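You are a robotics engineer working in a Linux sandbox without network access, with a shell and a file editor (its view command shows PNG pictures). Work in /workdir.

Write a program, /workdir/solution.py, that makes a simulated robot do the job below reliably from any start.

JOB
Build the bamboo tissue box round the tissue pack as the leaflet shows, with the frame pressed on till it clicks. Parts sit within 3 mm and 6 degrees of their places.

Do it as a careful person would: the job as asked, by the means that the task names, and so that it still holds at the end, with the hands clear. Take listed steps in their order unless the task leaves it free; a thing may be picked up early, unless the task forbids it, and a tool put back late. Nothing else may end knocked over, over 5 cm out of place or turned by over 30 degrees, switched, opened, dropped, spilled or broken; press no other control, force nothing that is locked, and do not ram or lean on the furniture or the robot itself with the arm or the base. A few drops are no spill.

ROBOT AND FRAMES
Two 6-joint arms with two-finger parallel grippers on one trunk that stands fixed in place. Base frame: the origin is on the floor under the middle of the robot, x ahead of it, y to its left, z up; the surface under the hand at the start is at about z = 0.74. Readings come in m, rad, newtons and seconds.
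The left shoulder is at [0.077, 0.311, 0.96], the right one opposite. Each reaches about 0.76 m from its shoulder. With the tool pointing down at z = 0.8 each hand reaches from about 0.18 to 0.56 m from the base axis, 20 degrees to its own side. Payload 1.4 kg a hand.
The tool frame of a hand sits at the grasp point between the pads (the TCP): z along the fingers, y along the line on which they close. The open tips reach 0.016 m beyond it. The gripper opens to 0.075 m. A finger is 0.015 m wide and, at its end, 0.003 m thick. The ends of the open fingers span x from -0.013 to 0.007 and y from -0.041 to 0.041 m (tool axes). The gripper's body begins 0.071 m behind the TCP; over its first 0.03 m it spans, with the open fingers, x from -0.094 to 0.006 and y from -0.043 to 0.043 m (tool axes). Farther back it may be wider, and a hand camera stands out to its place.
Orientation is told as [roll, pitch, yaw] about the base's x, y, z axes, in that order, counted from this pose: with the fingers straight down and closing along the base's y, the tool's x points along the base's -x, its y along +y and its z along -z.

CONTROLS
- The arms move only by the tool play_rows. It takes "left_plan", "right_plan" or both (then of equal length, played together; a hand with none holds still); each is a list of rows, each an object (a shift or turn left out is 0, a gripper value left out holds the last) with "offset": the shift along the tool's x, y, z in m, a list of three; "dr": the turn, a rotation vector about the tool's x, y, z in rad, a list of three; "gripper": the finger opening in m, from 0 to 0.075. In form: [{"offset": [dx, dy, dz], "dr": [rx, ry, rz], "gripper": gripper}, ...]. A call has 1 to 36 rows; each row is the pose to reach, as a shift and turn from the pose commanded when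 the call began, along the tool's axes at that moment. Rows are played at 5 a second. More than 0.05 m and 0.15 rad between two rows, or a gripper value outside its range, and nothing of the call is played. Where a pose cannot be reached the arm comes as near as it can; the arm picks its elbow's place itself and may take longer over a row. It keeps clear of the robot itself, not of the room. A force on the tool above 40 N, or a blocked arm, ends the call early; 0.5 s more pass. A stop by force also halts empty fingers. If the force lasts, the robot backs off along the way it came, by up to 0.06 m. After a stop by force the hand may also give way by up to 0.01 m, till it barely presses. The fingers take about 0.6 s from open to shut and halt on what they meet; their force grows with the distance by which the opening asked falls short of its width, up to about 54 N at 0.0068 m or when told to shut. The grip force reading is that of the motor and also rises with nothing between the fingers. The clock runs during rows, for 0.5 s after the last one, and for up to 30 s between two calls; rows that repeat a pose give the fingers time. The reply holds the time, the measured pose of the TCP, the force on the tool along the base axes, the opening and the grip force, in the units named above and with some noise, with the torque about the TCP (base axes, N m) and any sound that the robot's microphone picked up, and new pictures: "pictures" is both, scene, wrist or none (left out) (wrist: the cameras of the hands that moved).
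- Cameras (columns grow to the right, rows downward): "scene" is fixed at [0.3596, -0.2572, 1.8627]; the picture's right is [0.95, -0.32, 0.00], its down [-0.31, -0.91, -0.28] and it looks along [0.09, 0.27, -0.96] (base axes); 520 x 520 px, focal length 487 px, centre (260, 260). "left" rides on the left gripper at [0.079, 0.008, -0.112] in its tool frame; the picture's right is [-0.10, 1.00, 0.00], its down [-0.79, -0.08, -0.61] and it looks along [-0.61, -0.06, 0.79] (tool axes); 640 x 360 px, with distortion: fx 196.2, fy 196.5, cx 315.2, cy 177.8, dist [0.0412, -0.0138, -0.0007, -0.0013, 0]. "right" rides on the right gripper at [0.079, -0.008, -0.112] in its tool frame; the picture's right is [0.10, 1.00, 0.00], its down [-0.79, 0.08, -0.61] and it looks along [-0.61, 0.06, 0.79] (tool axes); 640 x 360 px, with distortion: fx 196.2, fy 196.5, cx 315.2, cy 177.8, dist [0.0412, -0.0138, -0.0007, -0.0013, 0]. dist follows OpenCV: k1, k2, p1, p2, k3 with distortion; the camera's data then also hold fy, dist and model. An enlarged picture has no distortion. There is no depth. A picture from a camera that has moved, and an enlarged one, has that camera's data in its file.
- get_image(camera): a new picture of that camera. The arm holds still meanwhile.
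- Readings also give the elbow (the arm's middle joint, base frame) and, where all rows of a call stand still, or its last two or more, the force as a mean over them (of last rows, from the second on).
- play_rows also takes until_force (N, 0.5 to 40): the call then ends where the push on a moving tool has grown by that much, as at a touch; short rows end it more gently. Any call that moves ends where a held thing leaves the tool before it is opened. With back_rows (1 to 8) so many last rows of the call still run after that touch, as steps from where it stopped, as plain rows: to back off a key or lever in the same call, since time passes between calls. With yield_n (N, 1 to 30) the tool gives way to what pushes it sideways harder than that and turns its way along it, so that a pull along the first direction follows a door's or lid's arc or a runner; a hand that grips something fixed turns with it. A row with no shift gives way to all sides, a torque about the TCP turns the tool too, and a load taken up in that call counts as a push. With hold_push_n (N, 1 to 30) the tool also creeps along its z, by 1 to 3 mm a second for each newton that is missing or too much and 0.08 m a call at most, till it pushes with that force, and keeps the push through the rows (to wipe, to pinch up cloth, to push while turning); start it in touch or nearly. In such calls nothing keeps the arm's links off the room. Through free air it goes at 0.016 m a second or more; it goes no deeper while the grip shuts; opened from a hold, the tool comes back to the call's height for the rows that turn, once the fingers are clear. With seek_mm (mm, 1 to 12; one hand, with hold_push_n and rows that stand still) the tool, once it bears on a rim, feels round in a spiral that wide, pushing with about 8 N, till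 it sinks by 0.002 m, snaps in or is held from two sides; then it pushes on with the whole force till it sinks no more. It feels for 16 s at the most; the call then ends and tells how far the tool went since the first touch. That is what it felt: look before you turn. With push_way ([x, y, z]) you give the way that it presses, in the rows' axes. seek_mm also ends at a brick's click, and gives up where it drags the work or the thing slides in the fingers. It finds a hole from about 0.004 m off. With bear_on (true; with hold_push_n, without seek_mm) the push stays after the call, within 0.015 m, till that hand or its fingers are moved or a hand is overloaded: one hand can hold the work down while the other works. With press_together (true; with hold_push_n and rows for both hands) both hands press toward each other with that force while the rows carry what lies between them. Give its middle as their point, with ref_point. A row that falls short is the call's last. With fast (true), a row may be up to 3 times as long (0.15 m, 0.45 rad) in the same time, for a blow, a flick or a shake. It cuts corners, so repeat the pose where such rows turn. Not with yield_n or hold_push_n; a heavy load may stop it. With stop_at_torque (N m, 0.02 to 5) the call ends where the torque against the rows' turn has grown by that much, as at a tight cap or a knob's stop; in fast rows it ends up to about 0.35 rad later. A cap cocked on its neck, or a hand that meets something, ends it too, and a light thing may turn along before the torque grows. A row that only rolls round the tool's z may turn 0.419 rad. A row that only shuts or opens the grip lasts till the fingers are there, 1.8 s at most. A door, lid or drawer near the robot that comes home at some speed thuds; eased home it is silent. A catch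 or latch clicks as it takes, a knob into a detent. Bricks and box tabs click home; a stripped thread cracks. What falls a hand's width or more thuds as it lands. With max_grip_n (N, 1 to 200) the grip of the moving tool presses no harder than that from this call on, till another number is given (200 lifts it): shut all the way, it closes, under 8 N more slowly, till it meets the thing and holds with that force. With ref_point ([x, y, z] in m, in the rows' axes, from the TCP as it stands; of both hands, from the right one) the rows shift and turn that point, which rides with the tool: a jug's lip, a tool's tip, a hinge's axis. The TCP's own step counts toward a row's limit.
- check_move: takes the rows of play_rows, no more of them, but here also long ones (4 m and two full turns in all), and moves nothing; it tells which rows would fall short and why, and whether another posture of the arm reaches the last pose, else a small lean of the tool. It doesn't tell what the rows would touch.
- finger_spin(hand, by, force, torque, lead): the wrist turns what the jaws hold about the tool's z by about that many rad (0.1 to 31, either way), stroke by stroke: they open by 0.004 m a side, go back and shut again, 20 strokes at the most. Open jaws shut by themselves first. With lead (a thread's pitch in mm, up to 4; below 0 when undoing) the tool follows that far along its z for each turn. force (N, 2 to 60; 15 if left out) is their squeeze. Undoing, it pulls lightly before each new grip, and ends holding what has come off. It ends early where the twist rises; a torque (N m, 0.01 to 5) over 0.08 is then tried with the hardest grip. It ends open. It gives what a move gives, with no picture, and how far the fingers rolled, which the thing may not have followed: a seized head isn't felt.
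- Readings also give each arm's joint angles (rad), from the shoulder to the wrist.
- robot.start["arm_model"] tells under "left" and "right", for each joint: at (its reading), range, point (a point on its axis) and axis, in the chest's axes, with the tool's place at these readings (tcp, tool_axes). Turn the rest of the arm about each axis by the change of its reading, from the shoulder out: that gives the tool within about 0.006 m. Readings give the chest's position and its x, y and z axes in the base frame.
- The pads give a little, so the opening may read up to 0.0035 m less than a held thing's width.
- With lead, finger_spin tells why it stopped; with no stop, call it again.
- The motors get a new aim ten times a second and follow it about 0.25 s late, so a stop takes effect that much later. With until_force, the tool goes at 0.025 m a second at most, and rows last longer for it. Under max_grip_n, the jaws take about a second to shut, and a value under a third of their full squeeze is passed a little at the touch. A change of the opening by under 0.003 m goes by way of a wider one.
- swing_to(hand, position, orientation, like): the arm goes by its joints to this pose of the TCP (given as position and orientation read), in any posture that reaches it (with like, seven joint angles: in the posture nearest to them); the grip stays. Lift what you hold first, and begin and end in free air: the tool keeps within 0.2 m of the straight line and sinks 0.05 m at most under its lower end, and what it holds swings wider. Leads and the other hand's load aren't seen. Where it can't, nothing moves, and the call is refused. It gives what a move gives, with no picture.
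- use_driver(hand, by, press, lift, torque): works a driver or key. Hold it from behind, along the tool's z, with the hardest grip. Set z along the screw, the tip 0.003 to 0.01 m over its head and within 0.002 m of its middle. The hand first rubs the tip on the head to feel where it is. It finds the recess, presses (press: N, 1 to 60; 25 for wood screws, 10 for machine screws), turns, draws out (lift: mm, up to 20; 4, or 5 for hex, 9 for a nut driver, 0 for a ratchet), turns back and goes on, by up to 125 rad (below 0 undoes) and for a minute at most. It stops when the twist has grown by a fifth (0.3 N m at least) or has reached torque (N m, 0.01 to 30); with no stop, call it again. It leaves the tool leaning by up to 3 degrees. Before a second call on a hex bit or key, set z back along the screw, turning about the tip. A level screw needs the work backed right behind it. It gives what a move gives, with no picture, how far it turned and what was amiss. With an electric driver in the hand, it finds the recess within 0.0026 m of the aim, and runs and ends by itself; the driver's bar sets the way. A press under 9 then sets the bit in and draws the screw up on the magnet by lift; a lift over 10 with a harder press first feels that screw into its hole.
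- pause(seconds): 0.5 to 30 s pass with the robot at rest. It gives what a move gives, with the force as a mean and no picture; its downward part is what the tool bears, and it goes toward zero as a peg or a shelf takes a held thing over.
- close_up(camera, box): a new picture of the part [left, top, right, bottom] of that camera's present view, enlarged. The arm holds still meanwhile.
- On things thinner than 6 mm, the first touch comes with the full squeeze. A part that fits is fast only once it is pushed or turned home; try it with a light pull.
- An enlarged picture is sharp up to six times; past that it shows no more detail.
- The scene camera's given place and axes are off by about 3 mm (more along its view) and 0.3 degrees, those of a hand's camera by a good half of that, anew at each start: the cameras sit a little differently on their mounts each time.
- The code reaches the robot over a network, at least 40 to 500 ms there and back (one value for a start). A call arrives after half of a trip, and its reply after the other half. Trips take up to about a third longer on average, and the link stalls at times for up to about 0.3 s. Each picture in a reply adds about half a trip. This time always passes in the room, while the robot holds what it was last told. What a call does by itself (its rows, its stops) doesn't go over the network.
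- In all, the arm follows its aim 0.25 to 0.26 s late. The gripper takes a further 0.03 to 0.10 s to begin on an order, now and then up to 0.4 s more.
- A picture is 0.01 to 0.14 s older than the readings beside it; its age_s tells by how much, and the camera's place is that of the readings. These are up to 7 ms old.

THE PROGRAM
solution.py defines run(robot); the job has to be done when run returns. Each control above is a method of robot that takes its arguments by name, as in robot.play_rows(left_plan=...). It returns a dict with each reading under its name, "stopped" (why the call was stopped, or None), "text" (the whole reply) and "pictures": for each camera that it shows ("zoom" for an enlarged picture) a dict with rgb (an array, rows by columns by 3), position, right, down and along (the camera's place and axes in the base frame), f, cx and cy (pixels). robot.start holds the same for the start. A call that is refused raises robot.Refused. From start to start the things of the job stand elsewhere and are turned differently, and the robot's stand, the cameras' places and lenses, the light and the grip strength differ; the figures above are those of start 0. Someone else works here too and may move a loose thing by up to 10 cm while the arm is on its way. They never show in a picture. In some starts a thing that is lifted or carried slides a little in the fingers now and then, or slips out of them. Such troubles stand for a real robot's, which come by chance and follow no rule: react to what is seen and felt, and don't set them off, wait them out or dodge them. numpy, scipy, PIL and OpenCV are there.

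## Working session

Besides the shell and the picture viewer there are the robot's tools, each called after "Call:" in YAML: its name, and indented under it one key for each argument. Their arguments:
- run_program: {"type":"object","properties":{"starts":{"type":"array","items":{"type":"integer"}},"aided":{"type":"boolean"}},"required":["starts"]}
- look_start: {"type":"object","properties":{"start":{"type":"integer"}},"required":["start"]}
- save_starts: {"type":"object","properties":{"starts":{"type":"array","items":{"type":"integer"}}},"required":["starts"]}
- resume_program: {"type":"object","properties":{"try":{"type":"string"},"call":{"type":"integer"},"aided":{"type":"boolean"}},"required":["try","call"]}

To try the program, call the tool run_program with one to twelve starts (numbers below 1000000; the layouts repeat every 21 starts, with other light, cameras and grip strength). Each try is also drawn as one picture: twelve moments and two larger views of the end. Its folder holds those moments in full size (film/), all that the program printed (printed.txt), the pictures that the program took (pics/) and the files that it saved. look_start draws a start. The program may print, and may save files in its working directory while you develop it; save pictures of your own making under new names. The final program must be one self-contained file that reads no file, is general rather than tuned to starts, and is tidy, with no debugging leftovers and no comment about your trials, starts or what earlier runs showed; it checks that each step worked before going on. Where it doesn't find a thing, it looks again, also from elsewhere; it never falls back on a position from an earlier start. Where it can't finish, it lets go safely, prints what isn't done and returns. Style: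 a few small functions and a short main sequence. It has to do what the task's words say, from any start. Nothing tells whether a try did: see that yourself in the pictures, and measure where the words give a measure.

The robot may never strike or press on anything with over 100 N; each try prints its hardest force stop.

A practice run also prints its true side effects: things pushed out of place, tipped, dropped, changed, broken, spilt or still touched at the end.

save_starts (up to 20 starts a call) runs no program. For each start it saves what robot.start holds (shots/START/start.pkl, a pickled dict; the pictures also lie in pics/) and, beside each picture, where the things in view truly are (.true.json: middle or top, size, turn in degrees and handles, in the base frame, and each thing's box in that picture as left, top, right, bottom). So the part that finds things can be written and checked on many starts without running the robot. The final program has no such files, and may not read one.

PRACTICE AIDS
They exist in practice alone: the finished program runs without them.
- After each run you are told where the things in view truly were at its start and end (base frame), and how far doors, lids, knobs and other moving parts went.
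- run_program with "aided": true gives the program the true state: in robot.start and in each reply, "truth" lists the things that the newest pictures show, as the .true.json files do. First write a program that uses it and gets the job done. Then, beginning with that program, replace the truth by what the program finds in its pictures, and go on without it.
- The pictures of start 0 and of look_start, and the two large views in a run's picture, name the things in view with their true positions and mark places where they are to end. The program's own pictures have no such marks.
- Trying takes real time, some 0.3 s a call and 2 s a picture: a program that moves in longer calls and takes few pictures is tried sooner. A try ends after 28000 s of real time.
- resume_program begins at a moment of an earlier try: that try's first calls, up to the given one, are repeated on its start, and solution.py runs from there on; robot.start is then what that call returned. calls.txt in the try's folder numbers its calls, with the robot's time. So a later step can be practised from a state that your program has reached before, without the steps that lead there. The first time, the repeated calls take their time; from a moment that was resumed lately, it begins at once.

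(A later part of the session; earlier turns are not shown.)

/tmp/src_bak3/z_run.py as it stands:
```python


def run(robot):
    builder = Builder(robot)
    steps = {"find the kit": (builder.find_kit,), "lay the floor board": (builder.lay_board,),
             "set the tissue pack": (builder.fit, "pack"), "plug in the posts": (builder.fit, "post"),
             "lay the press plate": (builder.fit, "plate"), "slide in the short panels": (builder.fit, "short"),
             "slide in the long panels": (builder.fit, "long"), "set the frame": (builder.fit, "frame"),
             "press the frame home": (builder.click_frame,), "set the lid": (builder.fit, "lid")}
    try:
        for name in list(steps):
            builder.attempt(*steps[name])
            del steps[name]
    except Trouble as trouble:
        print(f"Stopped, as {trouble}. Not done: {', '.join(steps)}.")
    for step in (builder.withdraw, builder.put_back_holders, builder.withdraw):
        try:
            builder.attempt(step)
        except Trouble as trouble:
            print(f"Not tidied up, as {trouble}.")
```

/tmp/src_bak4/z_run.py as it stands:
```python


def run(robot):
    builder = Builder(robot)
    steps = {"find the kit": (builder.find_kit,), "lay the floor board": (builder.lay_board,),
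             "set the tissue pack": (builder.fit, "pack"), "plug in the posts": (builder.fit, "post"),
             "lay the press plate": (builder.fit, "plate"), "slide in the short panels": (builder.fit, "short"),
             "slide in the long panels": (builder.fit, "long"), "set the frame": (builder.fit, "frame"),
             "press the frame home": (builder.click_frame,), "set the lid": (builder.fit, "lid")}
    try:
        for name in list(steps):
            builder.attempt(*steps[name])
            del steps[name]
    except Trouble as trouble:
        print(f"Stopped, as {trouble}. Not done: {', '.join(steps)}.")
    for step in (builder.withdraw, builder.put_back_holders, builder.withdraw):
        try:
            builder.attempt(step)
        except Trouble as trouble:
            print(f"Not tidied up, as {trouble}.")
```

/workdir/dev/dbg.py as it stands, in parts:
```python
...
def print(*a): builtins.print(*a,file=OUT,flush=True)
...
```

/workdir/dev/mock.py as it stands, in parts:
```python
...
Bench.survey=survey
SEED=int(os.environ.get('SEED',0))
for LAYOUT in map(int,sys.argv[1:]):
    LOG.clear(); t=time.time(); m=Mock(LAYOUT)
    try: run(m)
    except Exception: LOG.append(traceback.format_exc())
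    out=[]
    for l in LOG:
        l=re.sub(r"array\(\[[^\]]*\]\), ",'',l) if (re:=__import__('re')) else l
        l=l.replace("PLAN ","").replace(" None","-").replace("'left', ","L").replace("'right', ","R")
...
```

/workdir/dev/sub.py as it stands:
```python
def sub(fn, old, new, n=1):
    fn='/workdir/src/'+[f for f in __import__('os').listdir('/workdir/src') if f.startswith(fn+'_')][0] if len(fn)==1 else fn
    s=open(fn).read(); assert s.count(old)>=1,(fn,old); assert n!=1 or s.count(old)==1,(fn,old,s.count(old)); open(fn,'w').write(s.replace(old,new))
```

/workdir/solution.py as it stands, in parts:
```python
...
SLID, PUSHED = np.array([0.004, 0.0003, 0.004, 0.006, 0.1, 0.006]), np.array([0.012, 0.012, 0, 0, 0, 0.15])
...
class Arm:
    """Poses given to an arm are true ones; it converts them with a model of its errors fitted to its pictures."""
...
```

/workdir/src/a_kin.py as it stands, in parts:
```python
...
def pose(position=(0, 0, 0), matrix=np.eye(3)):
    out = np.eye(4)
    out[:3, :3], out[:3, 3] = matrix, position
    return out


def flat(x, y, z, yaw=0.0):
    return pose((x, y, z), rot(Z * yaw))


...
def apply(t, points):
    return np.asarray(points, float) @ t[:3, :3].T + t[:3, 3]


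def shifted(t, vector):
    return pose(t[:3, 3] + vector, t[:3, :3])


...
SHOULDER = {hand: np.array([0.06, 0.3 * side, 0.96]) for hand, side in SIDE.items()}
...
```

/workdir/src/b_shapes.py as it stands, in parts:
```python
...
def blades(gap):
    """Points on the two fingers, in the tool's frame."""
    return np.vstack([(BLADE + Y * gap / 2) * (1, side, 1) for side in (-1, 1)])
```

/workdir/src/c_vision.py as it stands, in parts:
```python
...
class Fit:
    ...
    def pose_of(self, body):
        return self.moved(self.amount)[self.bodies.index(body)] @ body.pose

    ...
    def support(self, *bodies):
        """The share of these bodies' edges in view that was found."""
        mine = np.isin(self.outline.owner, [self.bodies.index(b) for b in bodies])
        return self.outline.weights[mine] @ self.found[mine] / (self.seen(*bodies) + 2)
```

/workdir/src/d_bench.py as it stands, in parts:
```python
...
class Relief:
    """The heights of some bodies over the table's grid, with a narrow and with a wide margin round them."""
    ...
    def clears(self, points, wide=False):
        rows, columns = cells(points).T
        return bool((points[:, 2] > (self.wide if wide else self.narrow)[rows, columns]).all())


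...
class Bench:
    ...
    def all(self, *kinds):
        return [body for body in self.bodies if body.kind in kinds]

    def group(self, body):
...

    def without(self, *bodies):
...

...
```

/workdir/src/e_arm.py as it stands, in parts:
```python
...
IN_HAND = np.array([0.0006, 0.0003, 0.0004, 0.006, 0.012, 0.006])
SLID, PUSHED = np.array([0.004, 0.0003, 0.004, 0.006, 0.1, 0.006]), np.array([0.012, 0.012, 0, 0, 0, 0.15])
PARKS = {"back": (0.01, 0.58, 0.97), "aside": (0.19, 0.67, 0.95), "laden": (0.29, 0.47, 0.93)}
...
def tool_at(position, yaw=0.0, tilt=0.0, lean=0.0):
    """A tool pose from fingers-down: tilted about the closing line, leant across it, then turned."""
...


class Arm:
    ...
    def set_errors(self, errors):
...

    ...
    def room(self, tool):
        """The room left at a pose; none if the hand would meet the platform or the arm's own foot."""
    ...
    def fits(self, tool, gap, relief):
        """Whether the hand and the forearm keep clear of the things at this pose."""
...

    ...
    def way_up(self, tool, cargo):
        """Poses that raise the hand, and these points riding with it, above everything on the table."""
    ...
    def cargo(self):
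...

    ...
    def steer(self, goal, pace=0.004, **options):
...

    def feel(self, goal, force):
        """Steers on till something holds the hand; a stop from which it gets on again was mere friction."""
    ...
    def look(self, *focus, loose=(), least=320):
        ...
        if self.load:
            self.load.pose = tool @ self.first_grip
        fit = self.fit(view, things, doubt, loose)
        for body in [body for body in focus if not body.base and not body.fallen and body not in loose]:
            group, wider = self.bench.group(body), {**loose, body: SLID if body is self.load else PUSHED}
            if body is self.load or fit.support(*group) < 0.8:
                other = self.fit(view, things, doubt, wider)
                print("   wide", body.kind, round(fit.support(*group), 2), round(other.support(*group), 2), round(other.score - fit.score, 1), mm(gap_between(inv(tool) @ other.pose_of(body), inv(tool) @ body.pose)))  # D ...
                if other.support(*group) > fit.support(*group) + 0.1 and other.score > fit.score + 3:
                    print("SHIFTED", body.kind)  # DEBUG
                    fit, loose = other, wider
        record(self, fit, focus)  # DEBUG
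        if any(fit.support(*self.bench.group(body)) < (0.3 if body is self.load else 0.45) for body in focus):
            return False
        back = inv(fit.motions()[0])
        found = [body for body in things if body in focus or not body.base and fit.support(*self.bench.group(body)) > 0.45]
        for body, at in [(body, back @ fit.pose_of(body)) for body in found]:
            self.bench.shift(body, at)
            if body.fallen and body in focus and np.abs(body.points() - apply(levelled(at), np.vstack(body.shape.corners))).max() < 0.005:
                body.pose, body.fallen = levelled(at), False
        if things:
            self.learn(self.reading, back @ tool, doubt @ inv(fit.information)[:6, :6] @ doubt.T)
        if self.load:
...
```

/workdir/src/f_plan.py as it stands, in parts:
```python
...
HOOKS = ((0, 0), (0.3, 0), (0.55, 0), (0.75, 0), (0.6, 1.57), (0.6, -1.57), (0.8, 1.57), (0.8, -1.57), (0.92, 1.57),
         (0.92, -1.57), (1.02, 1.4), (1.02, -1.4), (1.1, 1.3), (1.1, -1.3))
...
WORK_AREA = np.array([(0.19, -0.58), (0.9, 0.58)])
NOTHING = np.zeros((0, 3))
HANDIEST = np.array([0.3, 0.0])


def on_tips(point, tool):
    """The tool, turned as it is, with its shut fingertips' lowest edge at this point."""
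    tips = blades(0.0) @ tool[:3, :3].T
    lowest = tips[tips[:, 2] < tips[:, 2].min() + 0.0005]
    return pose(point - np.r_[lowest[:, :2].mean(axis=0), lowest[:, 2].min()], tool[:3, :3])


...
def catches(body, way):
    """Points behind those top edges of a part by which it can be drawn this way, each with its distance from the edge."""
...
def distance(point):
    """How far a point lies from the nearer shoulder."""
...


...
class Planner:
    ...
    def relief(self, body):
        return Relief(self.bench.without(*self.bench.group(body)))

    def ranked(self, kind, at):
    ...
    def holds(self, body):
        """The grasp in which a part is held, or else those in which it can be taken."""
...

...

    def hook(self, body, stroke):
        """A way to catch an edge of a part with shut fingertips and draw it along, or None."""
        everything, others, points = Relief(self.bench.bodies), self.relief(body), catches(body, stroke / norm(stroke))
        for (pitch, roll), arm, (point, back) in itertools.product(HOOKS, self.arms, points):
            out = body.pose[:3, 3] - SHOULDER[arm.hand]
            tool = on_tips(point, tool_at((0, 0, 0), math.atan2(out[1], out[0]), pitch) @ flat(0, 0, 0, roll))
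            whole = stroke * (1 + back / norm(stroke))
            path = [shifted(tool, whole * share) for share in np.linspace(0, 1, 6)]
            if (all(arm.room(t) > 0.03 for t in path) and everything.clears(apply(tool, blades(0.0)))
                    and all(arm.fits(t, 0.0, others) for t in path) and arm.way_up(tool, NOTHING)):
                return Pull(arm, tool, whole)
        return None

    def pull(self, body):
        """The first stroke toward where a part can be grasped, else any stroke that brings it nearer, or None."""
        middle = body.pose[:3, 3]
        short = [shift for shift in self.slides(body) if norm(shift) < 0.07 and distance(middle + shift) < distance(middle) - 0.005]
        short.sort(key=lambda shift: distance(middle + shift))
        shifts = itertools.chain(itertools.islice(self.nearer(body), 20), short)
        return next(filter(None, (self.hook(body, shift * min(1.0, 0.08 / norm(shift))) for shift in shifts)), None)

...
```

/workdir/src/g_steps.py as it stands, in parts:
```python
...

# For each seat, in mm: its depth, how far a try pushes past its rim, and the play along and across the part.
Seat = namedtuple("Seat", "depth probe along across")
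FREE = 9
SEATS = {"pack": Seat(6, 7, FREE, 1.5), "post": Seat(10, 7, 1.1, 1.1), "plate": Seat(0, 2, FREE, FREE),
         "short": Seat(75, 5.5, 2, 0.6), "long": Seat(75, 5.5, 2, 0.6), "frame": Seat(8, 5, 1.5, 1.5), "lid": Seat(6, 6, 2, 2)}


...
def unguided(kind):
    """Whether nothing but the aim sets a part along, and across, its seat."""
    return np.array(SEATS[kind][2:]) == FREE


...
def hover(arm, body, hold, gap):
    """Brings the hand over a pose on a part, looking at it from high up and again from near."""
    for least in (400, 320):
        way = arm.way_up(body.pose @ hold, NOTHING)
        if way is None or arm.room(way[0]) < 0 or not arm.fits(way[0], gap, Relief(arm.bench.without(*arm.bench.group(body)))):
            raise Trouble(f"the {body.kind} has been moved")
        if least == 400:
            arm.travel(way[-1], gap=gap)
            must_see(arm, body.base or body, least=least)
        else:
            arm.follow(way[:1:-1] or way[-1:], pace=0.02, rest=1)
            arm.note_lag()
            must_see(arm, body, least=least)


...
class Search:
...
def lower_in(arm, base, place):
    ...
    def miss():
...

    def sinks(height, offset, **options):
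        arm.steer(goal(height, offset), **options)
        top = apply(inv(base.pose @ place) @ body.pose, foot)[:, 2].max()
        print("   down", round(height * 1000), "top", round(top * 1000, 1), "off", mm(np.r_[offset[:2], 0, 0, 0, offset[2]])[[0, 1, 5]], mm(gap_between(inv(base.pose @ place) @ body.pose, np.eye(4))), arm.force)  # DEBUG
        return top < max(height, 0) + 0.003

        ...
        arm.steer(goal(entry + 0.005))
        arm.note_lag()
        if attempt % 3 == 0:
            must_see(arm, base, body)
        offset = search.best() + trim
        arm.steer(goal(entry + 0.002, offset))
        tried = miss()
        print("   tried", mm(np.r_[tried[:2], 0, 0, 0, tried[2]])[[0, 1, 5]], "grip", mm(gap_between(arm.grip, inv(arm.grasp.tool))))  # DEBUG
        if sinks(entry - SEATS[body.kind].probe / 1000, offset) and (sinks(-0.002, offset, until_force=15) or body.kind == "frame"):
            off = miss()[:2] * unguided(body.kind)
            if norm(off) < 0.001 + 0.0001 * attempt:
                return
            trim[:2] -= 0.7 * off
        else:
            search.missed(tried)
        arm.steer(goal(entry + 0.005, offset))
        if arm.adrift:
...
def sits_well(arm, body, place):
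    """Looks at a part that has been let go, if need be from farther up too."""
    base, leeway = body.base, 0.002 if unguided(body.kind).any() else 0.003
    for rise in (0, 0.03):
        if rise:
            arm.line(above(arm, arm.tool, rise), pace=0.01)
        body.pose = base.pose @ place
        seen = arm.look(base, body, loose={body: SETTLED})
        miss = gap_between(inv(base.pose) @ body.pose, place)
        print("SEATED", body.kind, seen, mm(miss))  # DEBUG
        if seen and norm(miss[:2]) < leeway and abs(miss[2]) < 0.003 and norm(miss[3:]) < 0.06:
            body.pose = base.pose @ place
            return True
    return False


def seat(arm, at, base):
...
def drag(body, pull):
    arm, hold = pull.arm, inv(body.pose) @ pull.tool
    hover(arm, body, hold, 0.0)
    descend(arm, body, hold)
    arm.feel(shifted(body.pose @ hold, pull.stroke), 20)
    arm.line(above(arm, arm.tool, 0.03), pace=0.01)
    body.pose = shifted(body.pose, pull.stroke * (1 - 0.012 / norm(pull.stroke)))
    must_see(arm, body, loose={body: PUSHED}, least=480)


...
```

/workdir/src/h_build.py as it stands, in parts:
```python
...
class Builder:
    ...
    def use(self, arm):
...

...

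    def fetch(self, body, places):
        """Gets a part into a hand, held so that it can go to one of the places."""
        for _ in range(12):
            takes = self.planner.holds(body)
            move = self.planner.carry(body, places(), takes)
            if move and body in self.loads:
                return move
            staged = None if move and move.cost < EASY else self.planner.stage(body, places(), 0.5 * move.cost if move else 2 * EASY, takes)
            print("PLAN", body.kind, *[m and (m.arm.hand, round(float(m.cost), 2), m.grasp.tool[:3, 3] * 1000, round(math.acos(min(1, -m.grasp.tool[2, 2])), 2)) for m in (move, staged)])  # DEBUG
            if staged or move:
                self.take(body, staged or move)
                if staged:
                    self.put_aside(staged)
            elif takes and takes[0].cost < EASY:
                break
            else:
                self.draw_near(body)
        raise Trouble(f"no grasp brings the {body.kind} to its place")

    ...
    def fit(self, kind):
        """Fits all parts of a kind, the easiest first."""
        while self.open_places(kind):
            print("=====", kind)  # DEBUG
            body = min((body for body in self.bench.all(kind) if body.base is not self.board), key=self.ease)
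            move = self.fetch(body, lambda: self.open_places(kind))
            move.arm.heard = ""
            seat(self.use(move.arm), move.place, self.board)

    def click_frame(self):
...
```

View /tmp/v.png

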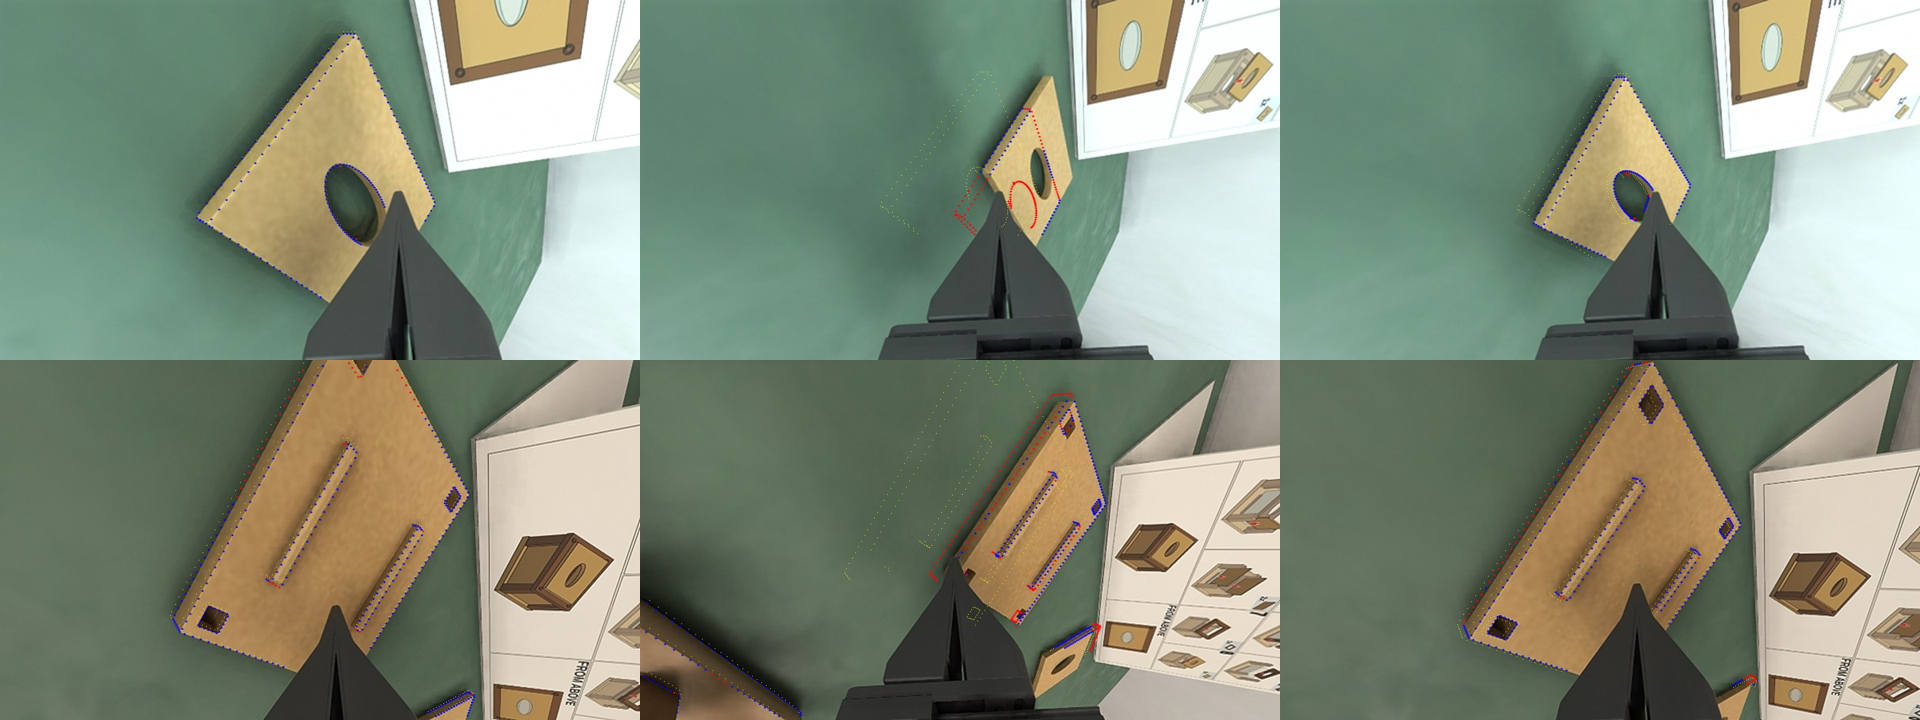

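```bash
cd /workdir && python3 - <<'E'
import glob,re,collections
S=collections.defaultdict(list)
for f in sorted(glob.glob('runs/019_start*/out.txt')):
    for l in open(f):
        if l.startswith('  look'):
            n=l.split()[0]; held='inhand' in l
            for k,s,c in re.findall(r'\| (\w+) ([\d.]+)/(\d+)',l): S[k].append((float(s),int(c),f[14:16]+n[4:]+('h' if held else '')))
for k,v in S.items(): v.sort(); print(k,len(v),' '.join(f'{s}/{c}@{n}' for s,c,n in v[:14]))
E
grep -h -B1 SHIFTED runs/019*/out.txt | grep wide
```

```text
stand 82 0.72/70@49005 0.87/65@51004 0.88/68@53004 0.89/63@58005 0.91/63@55005 0.93/35@58003 0.93/52@21001 0.94/32@55040 0.94/50@50003 0.94/51@48003 0.94/57@47001 0.95/47@48001 0.95/50@43003 0.95/55@49001
board 578 0.0/0@21105h 0.0/0@21106h 0.0/0@21107 0.0/0@45096h 0.0/0@45097h 0.0/0@45098 0.0/0@48103h 0.0/0@48104 0.0/0@50110h 0.0/0@50111h 0.0/0@50112 0.0/0@53099h 0.0/0@53100 0.0/0@55091h
rack 124 0.83/128@58070 0.84/91@55010 0.84/220@51069 0.85/288@51087 0.88/208@51063 0.89/235@47078 0.91/87@51007 0.91/135@45067 0.91/310@45099 0.92/95@43010 0.92/102@48007 0.92/105@54007 0.92/209@50074 0.93/60@47009
frame 101 0.3/247@45083 0.88/212@43102 0.89/142@45007 0.89/216@49116 0.89/219@48093 0.9/150@43101h 0.9/166@43100h 0.91/193@45088h 0.91/221@45089 0.91/232@54083h 0.91/245@48094 0.92/167@49115h 0.92/207@48095h 0.92/210@53092h
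pack 119 0.4/30@48019h 0.42/29@48018h 0.44/30@43029h 0.58/62@48017 0.59/31@43030h 0.59/61@54020h 0.62/55@47019h 0.62/58@54019h 0.63/59@43025 0.64/57@47018h 0.64/76@43028 0.65/31@21022h 0.66/32@21021h 0.66/54@43026
post 253 0.74/44@55038h 0.75/52@49036 0.8/39@48049h 0.81/41@48048h 0.82/37@47029h 0.82/60@55039 0.83/46@49044 0.84/37@49035h 0.84/39@49034h 0.84/46@48028 0.85/35@49042h 0.85/38@47049h 0.85/38@50066h 0.85/54@49043
plate 102 0.0/0@49062 0.51/96@49070h 0.54/76@58050h 0.56/107@48055h 0.56/116@45053h 0.58/95@49069h 0.58/99@55062h 0.58/126@55063 0.6/80@51061h 0.6/123@47055h 0.61/124@50072h 0.63/60@43064h 0.63/123@43071h 0.64/104@58051
short 125 0.76/25@48067h 0.76/40@45062 0.77/21@48065h 0.77/30@48068 0.78/26@48066h 0.79/24@45063h 0.79/26@53065h 0.79/34@49082h 0.8/29@54065 0.8/32@47071h 0.81/21@48059h 0.81/47@54061 0.81/49@47070 0.81/49@54055
long 162 0.62/46@58075 0.63/44@55077 0.72/38@49087h 0.73/45@55083 0.73/52@51082 0.74/23@48071h 0.74/37@47081h 0.74/48@54076 0.74/62@53084 0.75/35@49099h 0.75/49@48070 0.76/49@48077 0.77/47@53078h 0.78/47@53077h
lid 119 0.11/160@58103 0.34/115@55095 0.39/65@58093 0.39/66@58090 0.56/35@45091 0.68/111@55109 0.68/112@43113 0.68/137@47104h 0.7/111@54097 0.7/115@47112 0.7/131@55101h 0.72/130@43105h 0.73/115@48101h 0.74/97@47111h
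   wide pack 0.85 0.97 16.3 [-1.4 -0.   3.9 -0.  -1.3  0.1]
   wide frame 0.01 0.3 72.8 [  6.2 -31.3  -1.4   1.1  -0.1   3. ]
   wide post 0.8 0.9 4.2 [-2.  -0.2  3.3  0.1  1.  -0. ]
   wide long 0.63 0.74 6.6 [ 2.1 -0.2 -1.6  0.1  2.4 -0.2]
   wide long 0.69 0.87 4.9 [ 2.2 -0.1 -3.5 -0.1  2.1 -0.2]
   wide board 0.01 0.24 44.9 [-35.5  31.1  14.9  -0.1   0.   -0.2]
   wide post 0.82 0.94 8.7 [-1.6  0.   5.  -0.2 -0.1 -0.1]
   wide post 0.77 0.9 12.3 [-0.1  0.1  3.3 -0.2 -0.9 -0. ]
   wide lid 0.01 0.34 24.2 [-24.2  49.9  22.4  -9.1  -0.2  -8.9]
```

```bash
cd /workdir && export OMP_NUM_THREADS=1 OPENBLAS_NUM_THREADS=1 && python3 - <<'E'
exec(open('dev/sub.py').read())
# looking
sub('e','np.array([0.004, 0.0003, 0.004, 0.006, 0.1, 0.006])','np.array([0.004, 0.0003, 0.004, 0.006, 0.06, 0.006])')
sub('e','''                if other.support(*group) > fit.support(*group) + 0.1 and other.score > fit.score + 3:
''','''                risen = body is self.load and other.pose_of(body)[2, 3] > fit.pose_of(body)[2, 3]
                if other.support(*group) > fit.support(*group) + 0.1 and other.score > fit.score + 3 and not risen:
''')
sub('e','''        if any(fit.support(*self.bench.group(body)) < (0.3 if body is self.load else 0.45) for body in focus):
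            return False
''','''        needed = [0.3 if body is self.load else 0.62 if loose.get(body) is PUSHED else 0.45 for body in focus]
        if any(fit.support(*self.bench.group(body)) < share for body, share in zip(focus, needed)):
            return False
''')
# seats
sub('g','''# For each seat, in mm: its depth, how far a try pushes past its rim, and the play along and across the part.
Seat = namedtuple("Seat", "depth probe along across")
FREE = 9
SEATS = {"pack": Seat(6, 7, FREE, 1.5), "post": Seat(10, 7, 1.1, 1.1), "plate": Seat(0, 2, FREE, FREE),
         "short": Seat(75, 5.5, 2, 0.6), "long": Seat(75, 5.5, 2, 0.6), "frame": Seat(8, 5, 1.5, 1.5), "lid": Seat(6, 6, 2, 2)}
''','''# For each seat, in mm: its depth, how far a try pushes past its rim, how near to its bottom a part may be let go,
# and the play along and across the part.
Seat = namedtuple("Seat", "depth probe home along across")
FREE = 9
SEATS = {"pack": Seat(6, 7, 3, FREE, 1.5), "post": Seat(10, 7, 5, 1.1, 1.1), "plate": Seat(0, 2, 5, FREE, FREE),
         "short": Seat(75, 5.5, 8, 2, 0.6), "long": Seat(75, 5.5, 8, 2, 0.6), "frame": Seat(8, 5, 7, 1.5, 1.5),
         "lid": Seat(6, 6, 3, 2, 2)}
''')
sub('g','np.array(SEATS[kind][2:]) == FREE','np.array([SEATS[kind].along, SEATS[kind].across]) == FREE')
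sub('g','return top < max(height, 0) + 0.003','return top < max(height + 0.003, SEATS[body.kind].home / 1000)')
sub('g','''and (sinks(-0.002, offset, until_force=15) or body.kind == "frame"):''','''and sinks(-0.002, offset, until_force=15):''')
sub('g','''abs(miss[2]) < 0.003 and''','''abs(miss[2]) < min(SEATS[body.kind].home, 5) / 1000 and''')
# pulling
sub('g','''    arm.feel(shifted(body.pose @ hold, pull.stroke), 20)
''','''    start = shifted(body.pose @ hold, -Z * 0.005)
    arm.steer(start)
    arm.feel(shifted(start, pull.stroke), 20)
''')
sub('g','''        way = arm.way_up(body.pose @ hold, NOTHING)
        if way is None or arm.room(way[0]) < 0 or not arm.fits(way[0], gap, Relief(arm.bench.without(*arm.bench.group(body)))):
''','''        way, others = arm.way_up(body.pose @ hold, arm.cargo()), Relief(arm.bench.without(arm.load, *arm.bench.group(body)))
        if way is None or arm.room(way[0]) < 0 or not arm.fits(way[0], gap, others):
''')
sub('f','''def on_tips(point, tool):
    """The tool, turned as it is, with its shut fingertips' lowest edge at this point."""
    tips = blades(0.0) @ tool[:3, :3].T
''','''def on_tips(point, tool, tips=blades(0.0)):
    """The tool, turned as it is, with the lowest edge of its shut fingers, or of other tips, at this point."""
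    tips = tips @ tool[:3, :3].T
''')
sub('f','''        return Relief(self.bench.without(*self.bench.group(body)))
''','''        return Relief(self.bench.without(*self.bench.group(body), *(arm.load for arm in self.arms)))
''')
sub('f','''    def hook(self, body, stroke):
        """A way to catch an edge of a part with shut fingertips and draw it along, or None."""
        everything, others, points = Relief(self.bench.bodies), self.relief(body), catches(body, stroke / norm(stroke))
        for (pitch, roll), arm, (point, back) in itertools.product(HOOKS, self.arms, points):
            out = body.pose[:3, 3] - SHOULDER[arm.hand]
            tool = on_tips(point, tool_at((0, 0, 0), math.atan2(out[1], out[0]), pitch) @ flat(0, 0, 0, roll))
''','''    def hook(self, body, stroke, laden):
        """A way to catch an edge of a part and draw it along, with shut fingers or what a laden arm holds; or None."""
        own, others, points = Relief([body]), self.relief(body), catches(body, stroke / norm(stroke))
        tips = apply(laden.grip, laden.load.shape.edges[:, :3]) if laden else blades(0.0)
        for (pitch, roll), arm, (point, back) in itertools.product(HOOKS, [laden] if laden else self.arms, points):
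            out = body.pose[:3, 3] - SHOULDER[arm.hand]
            tool = on_tips(point, tool_at((0, 0, 0), math.atan2(out[1], out[0]), pitch) @ flat(0, 0, 0, roll), tips)
''')
sub('f','''            if (all(arm.room(t) > 0.03 for t in path) and everything.clears(apply(tool, blades(0.0)))
                    and all(arm.fits(t, 0.0, others) for t in path) and arm.way_up(tool, NOTHING)):
''','''            if (all(arm.room(t) > 0.03 for t in path) and own.clears(apply(tool, tips)) and arm.way_up(tool, tips)
                    and all(arm.fits(t, 0.0, others) and others.clears(apply(t, tips)) for t in path)):
''')
sub('f','''    def pull(self, body):''','''    def pull(self, body, laden=None):''')
sub('f','''self.hook(body, shift * min(1.0, 0.08 / norm(shift)))''','''self.hook(body, shift * min(1.0, 0.08 / norm(shift)), laden)''')
sub('f','''NOTHING = np.zeros((0, 3))
''','')
sub('h','''    def fetch(self, body, places):''','''    def rake(self, arm):
        """With the post that an arm holds, draws in those parts that bare fingers would hardly catch."""
        for body in self.bench.all("plate", "frame", "lid"):
            if distance(body.pose[:3, 3]) > 0.68 and not self.planner.holds(body):
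                bare = self.planner.pull(body)
                pull = None if bare and -bare.tool[2, 2] > math.cos(0.85) else self.planner.pull(body, arm)
                print("RAKE", body.kind, *[m and (m.stroke * 1000, round(math.acos(min(1, -m.tool[2, 2])), 2)) for m in (bare, pull)])  # DEBUG
                if pull:
                    drag(body, pull)

    def fetch(self, body, places):''')
sub('h','''            move.arm.heard = ""
            seat(self.use(move.arm), move.place, self.board)
''','''            if kind == "post":
                self.rake(self.use(move.arm))
            move.arm.heard = ""
            seat(self.use(move.arm), move.place, self.board)
''')
s=open('dev/mock.py').read()
s=s.replace('''SEED=int(os.environ.get('SEED',0))''','''SEED=int(os.environ.get('SEED',0))
PITCH={0:(-2.6,-.9),1:(1.7,.4),2:(0,.4),3:(-2.7,-3.1),4:(-1.7,-2.3),5:(-1.7,-3.9),6:(-1.1,.5),7:(-5.9,-2.4),8:(-.6,.2),9:(-1.4,1.3),11:(-1.6,1.3),12:(2.4,2),13:(-1,-1.2),14:(-2.3,3),15:(-4.4,-1.5),16:(3.7,-1.1),17:(2.4,-.3),18:(2.7,1.4),19:(2.1,-3.3)}
_init=Arm.__init__
def init(self,robot,bench,hand):
    _init(self,robot,bench,hand); e=np.zeros(18); p=PITCH.get(LAYOUT,(-3,-3))[hand=='right']
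    if os.environ.get('PITCH'): p=float(os.environ['PITCH'])
    e[3]=math.radians(p); e[6]=.23*e[3]; self.set_errors(e)
Arm.__init__=init''')
open('dev/mock.py','w').write(s)
E
grep -n NOTHING src/*.py; (python3 dev/mock.py 7 0 1 2 3 4 5 6 8 9 > /tmp/m1.txt 2>&1 &); timeout 570 python3 dev/mock.py 10 11 12 13 14 15 16 17 18 19 > /tmp/m2.txt 2>&1; cat /tmp/m1.txt /tmp/m2.txt | cut -c1-700
```

```text
## 7 robot 261s cpu 120s: pack-- | PULL right [-90.797 -24.329   0.   ] 0.75 | pack (R0.61, 0.4)- | RAKE frame (0.8)- | RAKE lid- (0.92) | TROUBLE the post slipped out | post-- | TROUBLE the post is out of reach | post-- | TROUBLE the post is out of reach | post-- | TROUBLE the post is out of reach | post-- | TROUBLE the post is out of reach | Stopped, as the post is out of reach. Not done: plug in the posts, lay the press plate, slide in the short panels, slide in the long panels, set the frame, press the frame home, set the lid.
## 0 robot 763s cpu 237s: pack-- | PULL left [-99.   0.   0.] 1.02 | pack (L1.03, 0.8) (L0.9, 0.95) | RAKE lid (0.92)- | RAKE lid (0.92)- | RAKE lid (0.92)- | RAKE lid (0.92)- | lid-- | PULL right [-47.    -81.406   0.   ] 0.92 | lid (R1.67, 0.8) (R1.67, 0.8)
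## 10 robot 749s cpu 33s: pack-- | PULL left [-65.683  17.6     0.   ] 0.55 | plate (L0.64, 0.8)- | long-- | TOW right [-58. -16.   0.   0.   0.   0.] | lid (L0.52, 0.2)- | TOW back right [58. 16.  0.  0.  0.  0.]
## 11 robot 773s cpu 43s: plate-- | PULL left [-90.797 -24.329   0.   ] 0.75 | plate (L0.52, 0.2)- | long-- | TOW right [-52. -30.   0.   0.   0.   0.] | long- (R1.36, 0.95) | TOW back right [52. 30.  0.  0.  0.  0.]
## 12 robot 754s cpu 27s: long-- | TOW right [-60.   0.   0.   0.   0.   0.] | lid (R0.95, 0.8) (R1.14, 0.8) | TOW back right [60. -0.  0.  0.  0.  0.]
## 13 robot 798s cpu 116s: RAKE plate (0.8)- | RAKE plate (0.8)- | RAKE plate (0.8)- | post- (L0.26, 0.4) | RAKE plate (0.8)- | plate-- | PULL left [-81.406  47.      0.   ] 0.8 | plate-- | PULL left [-62.225  62.225   0.   ] 0.55 | plate (L0.75, 0.2) (L0.99, 0.55) | lid (L1.14, 0.8) (L1.14, 0.8)
## 14 robot 862s cpu 29s: short (L0.9, 0.95) (L0.9, 0.95) | long (L1.49, 0.95) (L1.11, 0.95) | long- (L1.48, 0.95) | lid (L0.99, 0.7) (L0.99, 0.7)
## 15 robot 290s cpu 31s: CLEAR plate [0.42 0.2 ] | pack- (R1.11, 0.95) | RAKE lid (1.1) (0.8) | TROUBLE the post slipped out | post-- | TROUBLE the post is out of reach | post-- | TROUBLE the post is out of reach | post-- | TROUBLE the post is out of reach | post-- | TROUBLE the post is out of reach | Stopped, as the post is out of reach. Not done: plug in the posts, lay the press plate, slide in the short panels, slide in the long panels, set the frame, press the frame home, set the lid.
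## 16 robot 212s cpu 26s: RAKE lid (1.1) (0.8) | TROUBLE the post slipped out | post-- | TROUBLE the post is out of reach | post-- | TROUBLE the post is out of reach | post-- | TROUBLE the post is out of reach | post-- | TROUBLE the post is out of reach | Stopped, as the post is out of reach. Not done: plug in the posts, lay the press plate, slide in the short panels, slide in the long panels, set the frame, press the frame home, set the lid.
## 17 robot 727s cpu 23s: board (L0.88, 0.8) (L1.2, 0.8) | lid (L1.14, 0.8) (L1.14, 0.8)
## 18 robot 740s cpu 22s: plate (L0.66, 0.8)- | long- (R0.62, 0.4) | lid (L0.99, 0.7) (L0.99, 0.7)
## 19 robot 782s cpu 31s: board (L0.57, 0.7)- | long (R0.76, 0.8) (R0.72, 0.4) | long-- | TOW right [-52. -30.   0.   0.   0.   0.] | long (R0.56, 0.55)- | lid (L0.8, 0.55) (L0.8, 0.55) | TOW back right [52. 30.  0.  0.  0.  0.]
```

```bash
cd /workdir && cat /tmp/m1.txt | tail -60; pgrep -af mock; wc -l src/*.py; cat build.sh
```

```text
## 7 robot 261s cpu 120s: pack-- | PULL right [-90.797 -24.329   0.   ] 0.75 | pack (R0.61, 0.4)- | RAKE frame (0.8)- | RAKE lid- (0.92) | TROUBLE the post slipped out | post-- | TROUBLE the post is out of reach | post-- | TROUBLE the post is out of reach | post-- | TROUBLE the post is out of reach | post-- | TROUBLE the post is out of reach | Stopped, as the post is out of reach. Not done: plug in the posts, lay the press plate, slide in the short panels, slide in the long panels, set the frame, press the frame home, set the lid.
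## 0 robot 763s cpu 237s: pack-- | PULL left [-99.   0.   0.] 1.02 | pack (L1.03, 0.8) (L0.9, 0.95) | RAKE lid (0.92)- | RAKE lid (0.92)- | RAKE lid (0.92)- | RAKE lid (0.92)- | lid-- | PULL right [-47.    -81.406   0.   ] 0.92 | lid (R1.67, 0.8) (R1.67, 0.8)
  129 src/a_kin.py
  205 src/b_shapes.py
  236 src/c_vision.py
  230 src/d_bench.py
  331 src/e_arm.py
  211 src/f_plan.py
  242 src/g_steps.py
  214 src/h_build.py
   20 src/z_run.py
 1818 total
#!/bin/bash
# usage: build.sh [experiment]
cd /workdir; cat src/[a-y]_*.py ${1:-src/z_run.py} dev/dbg.py > solution.py; python3 -m py_compile solution.py
```

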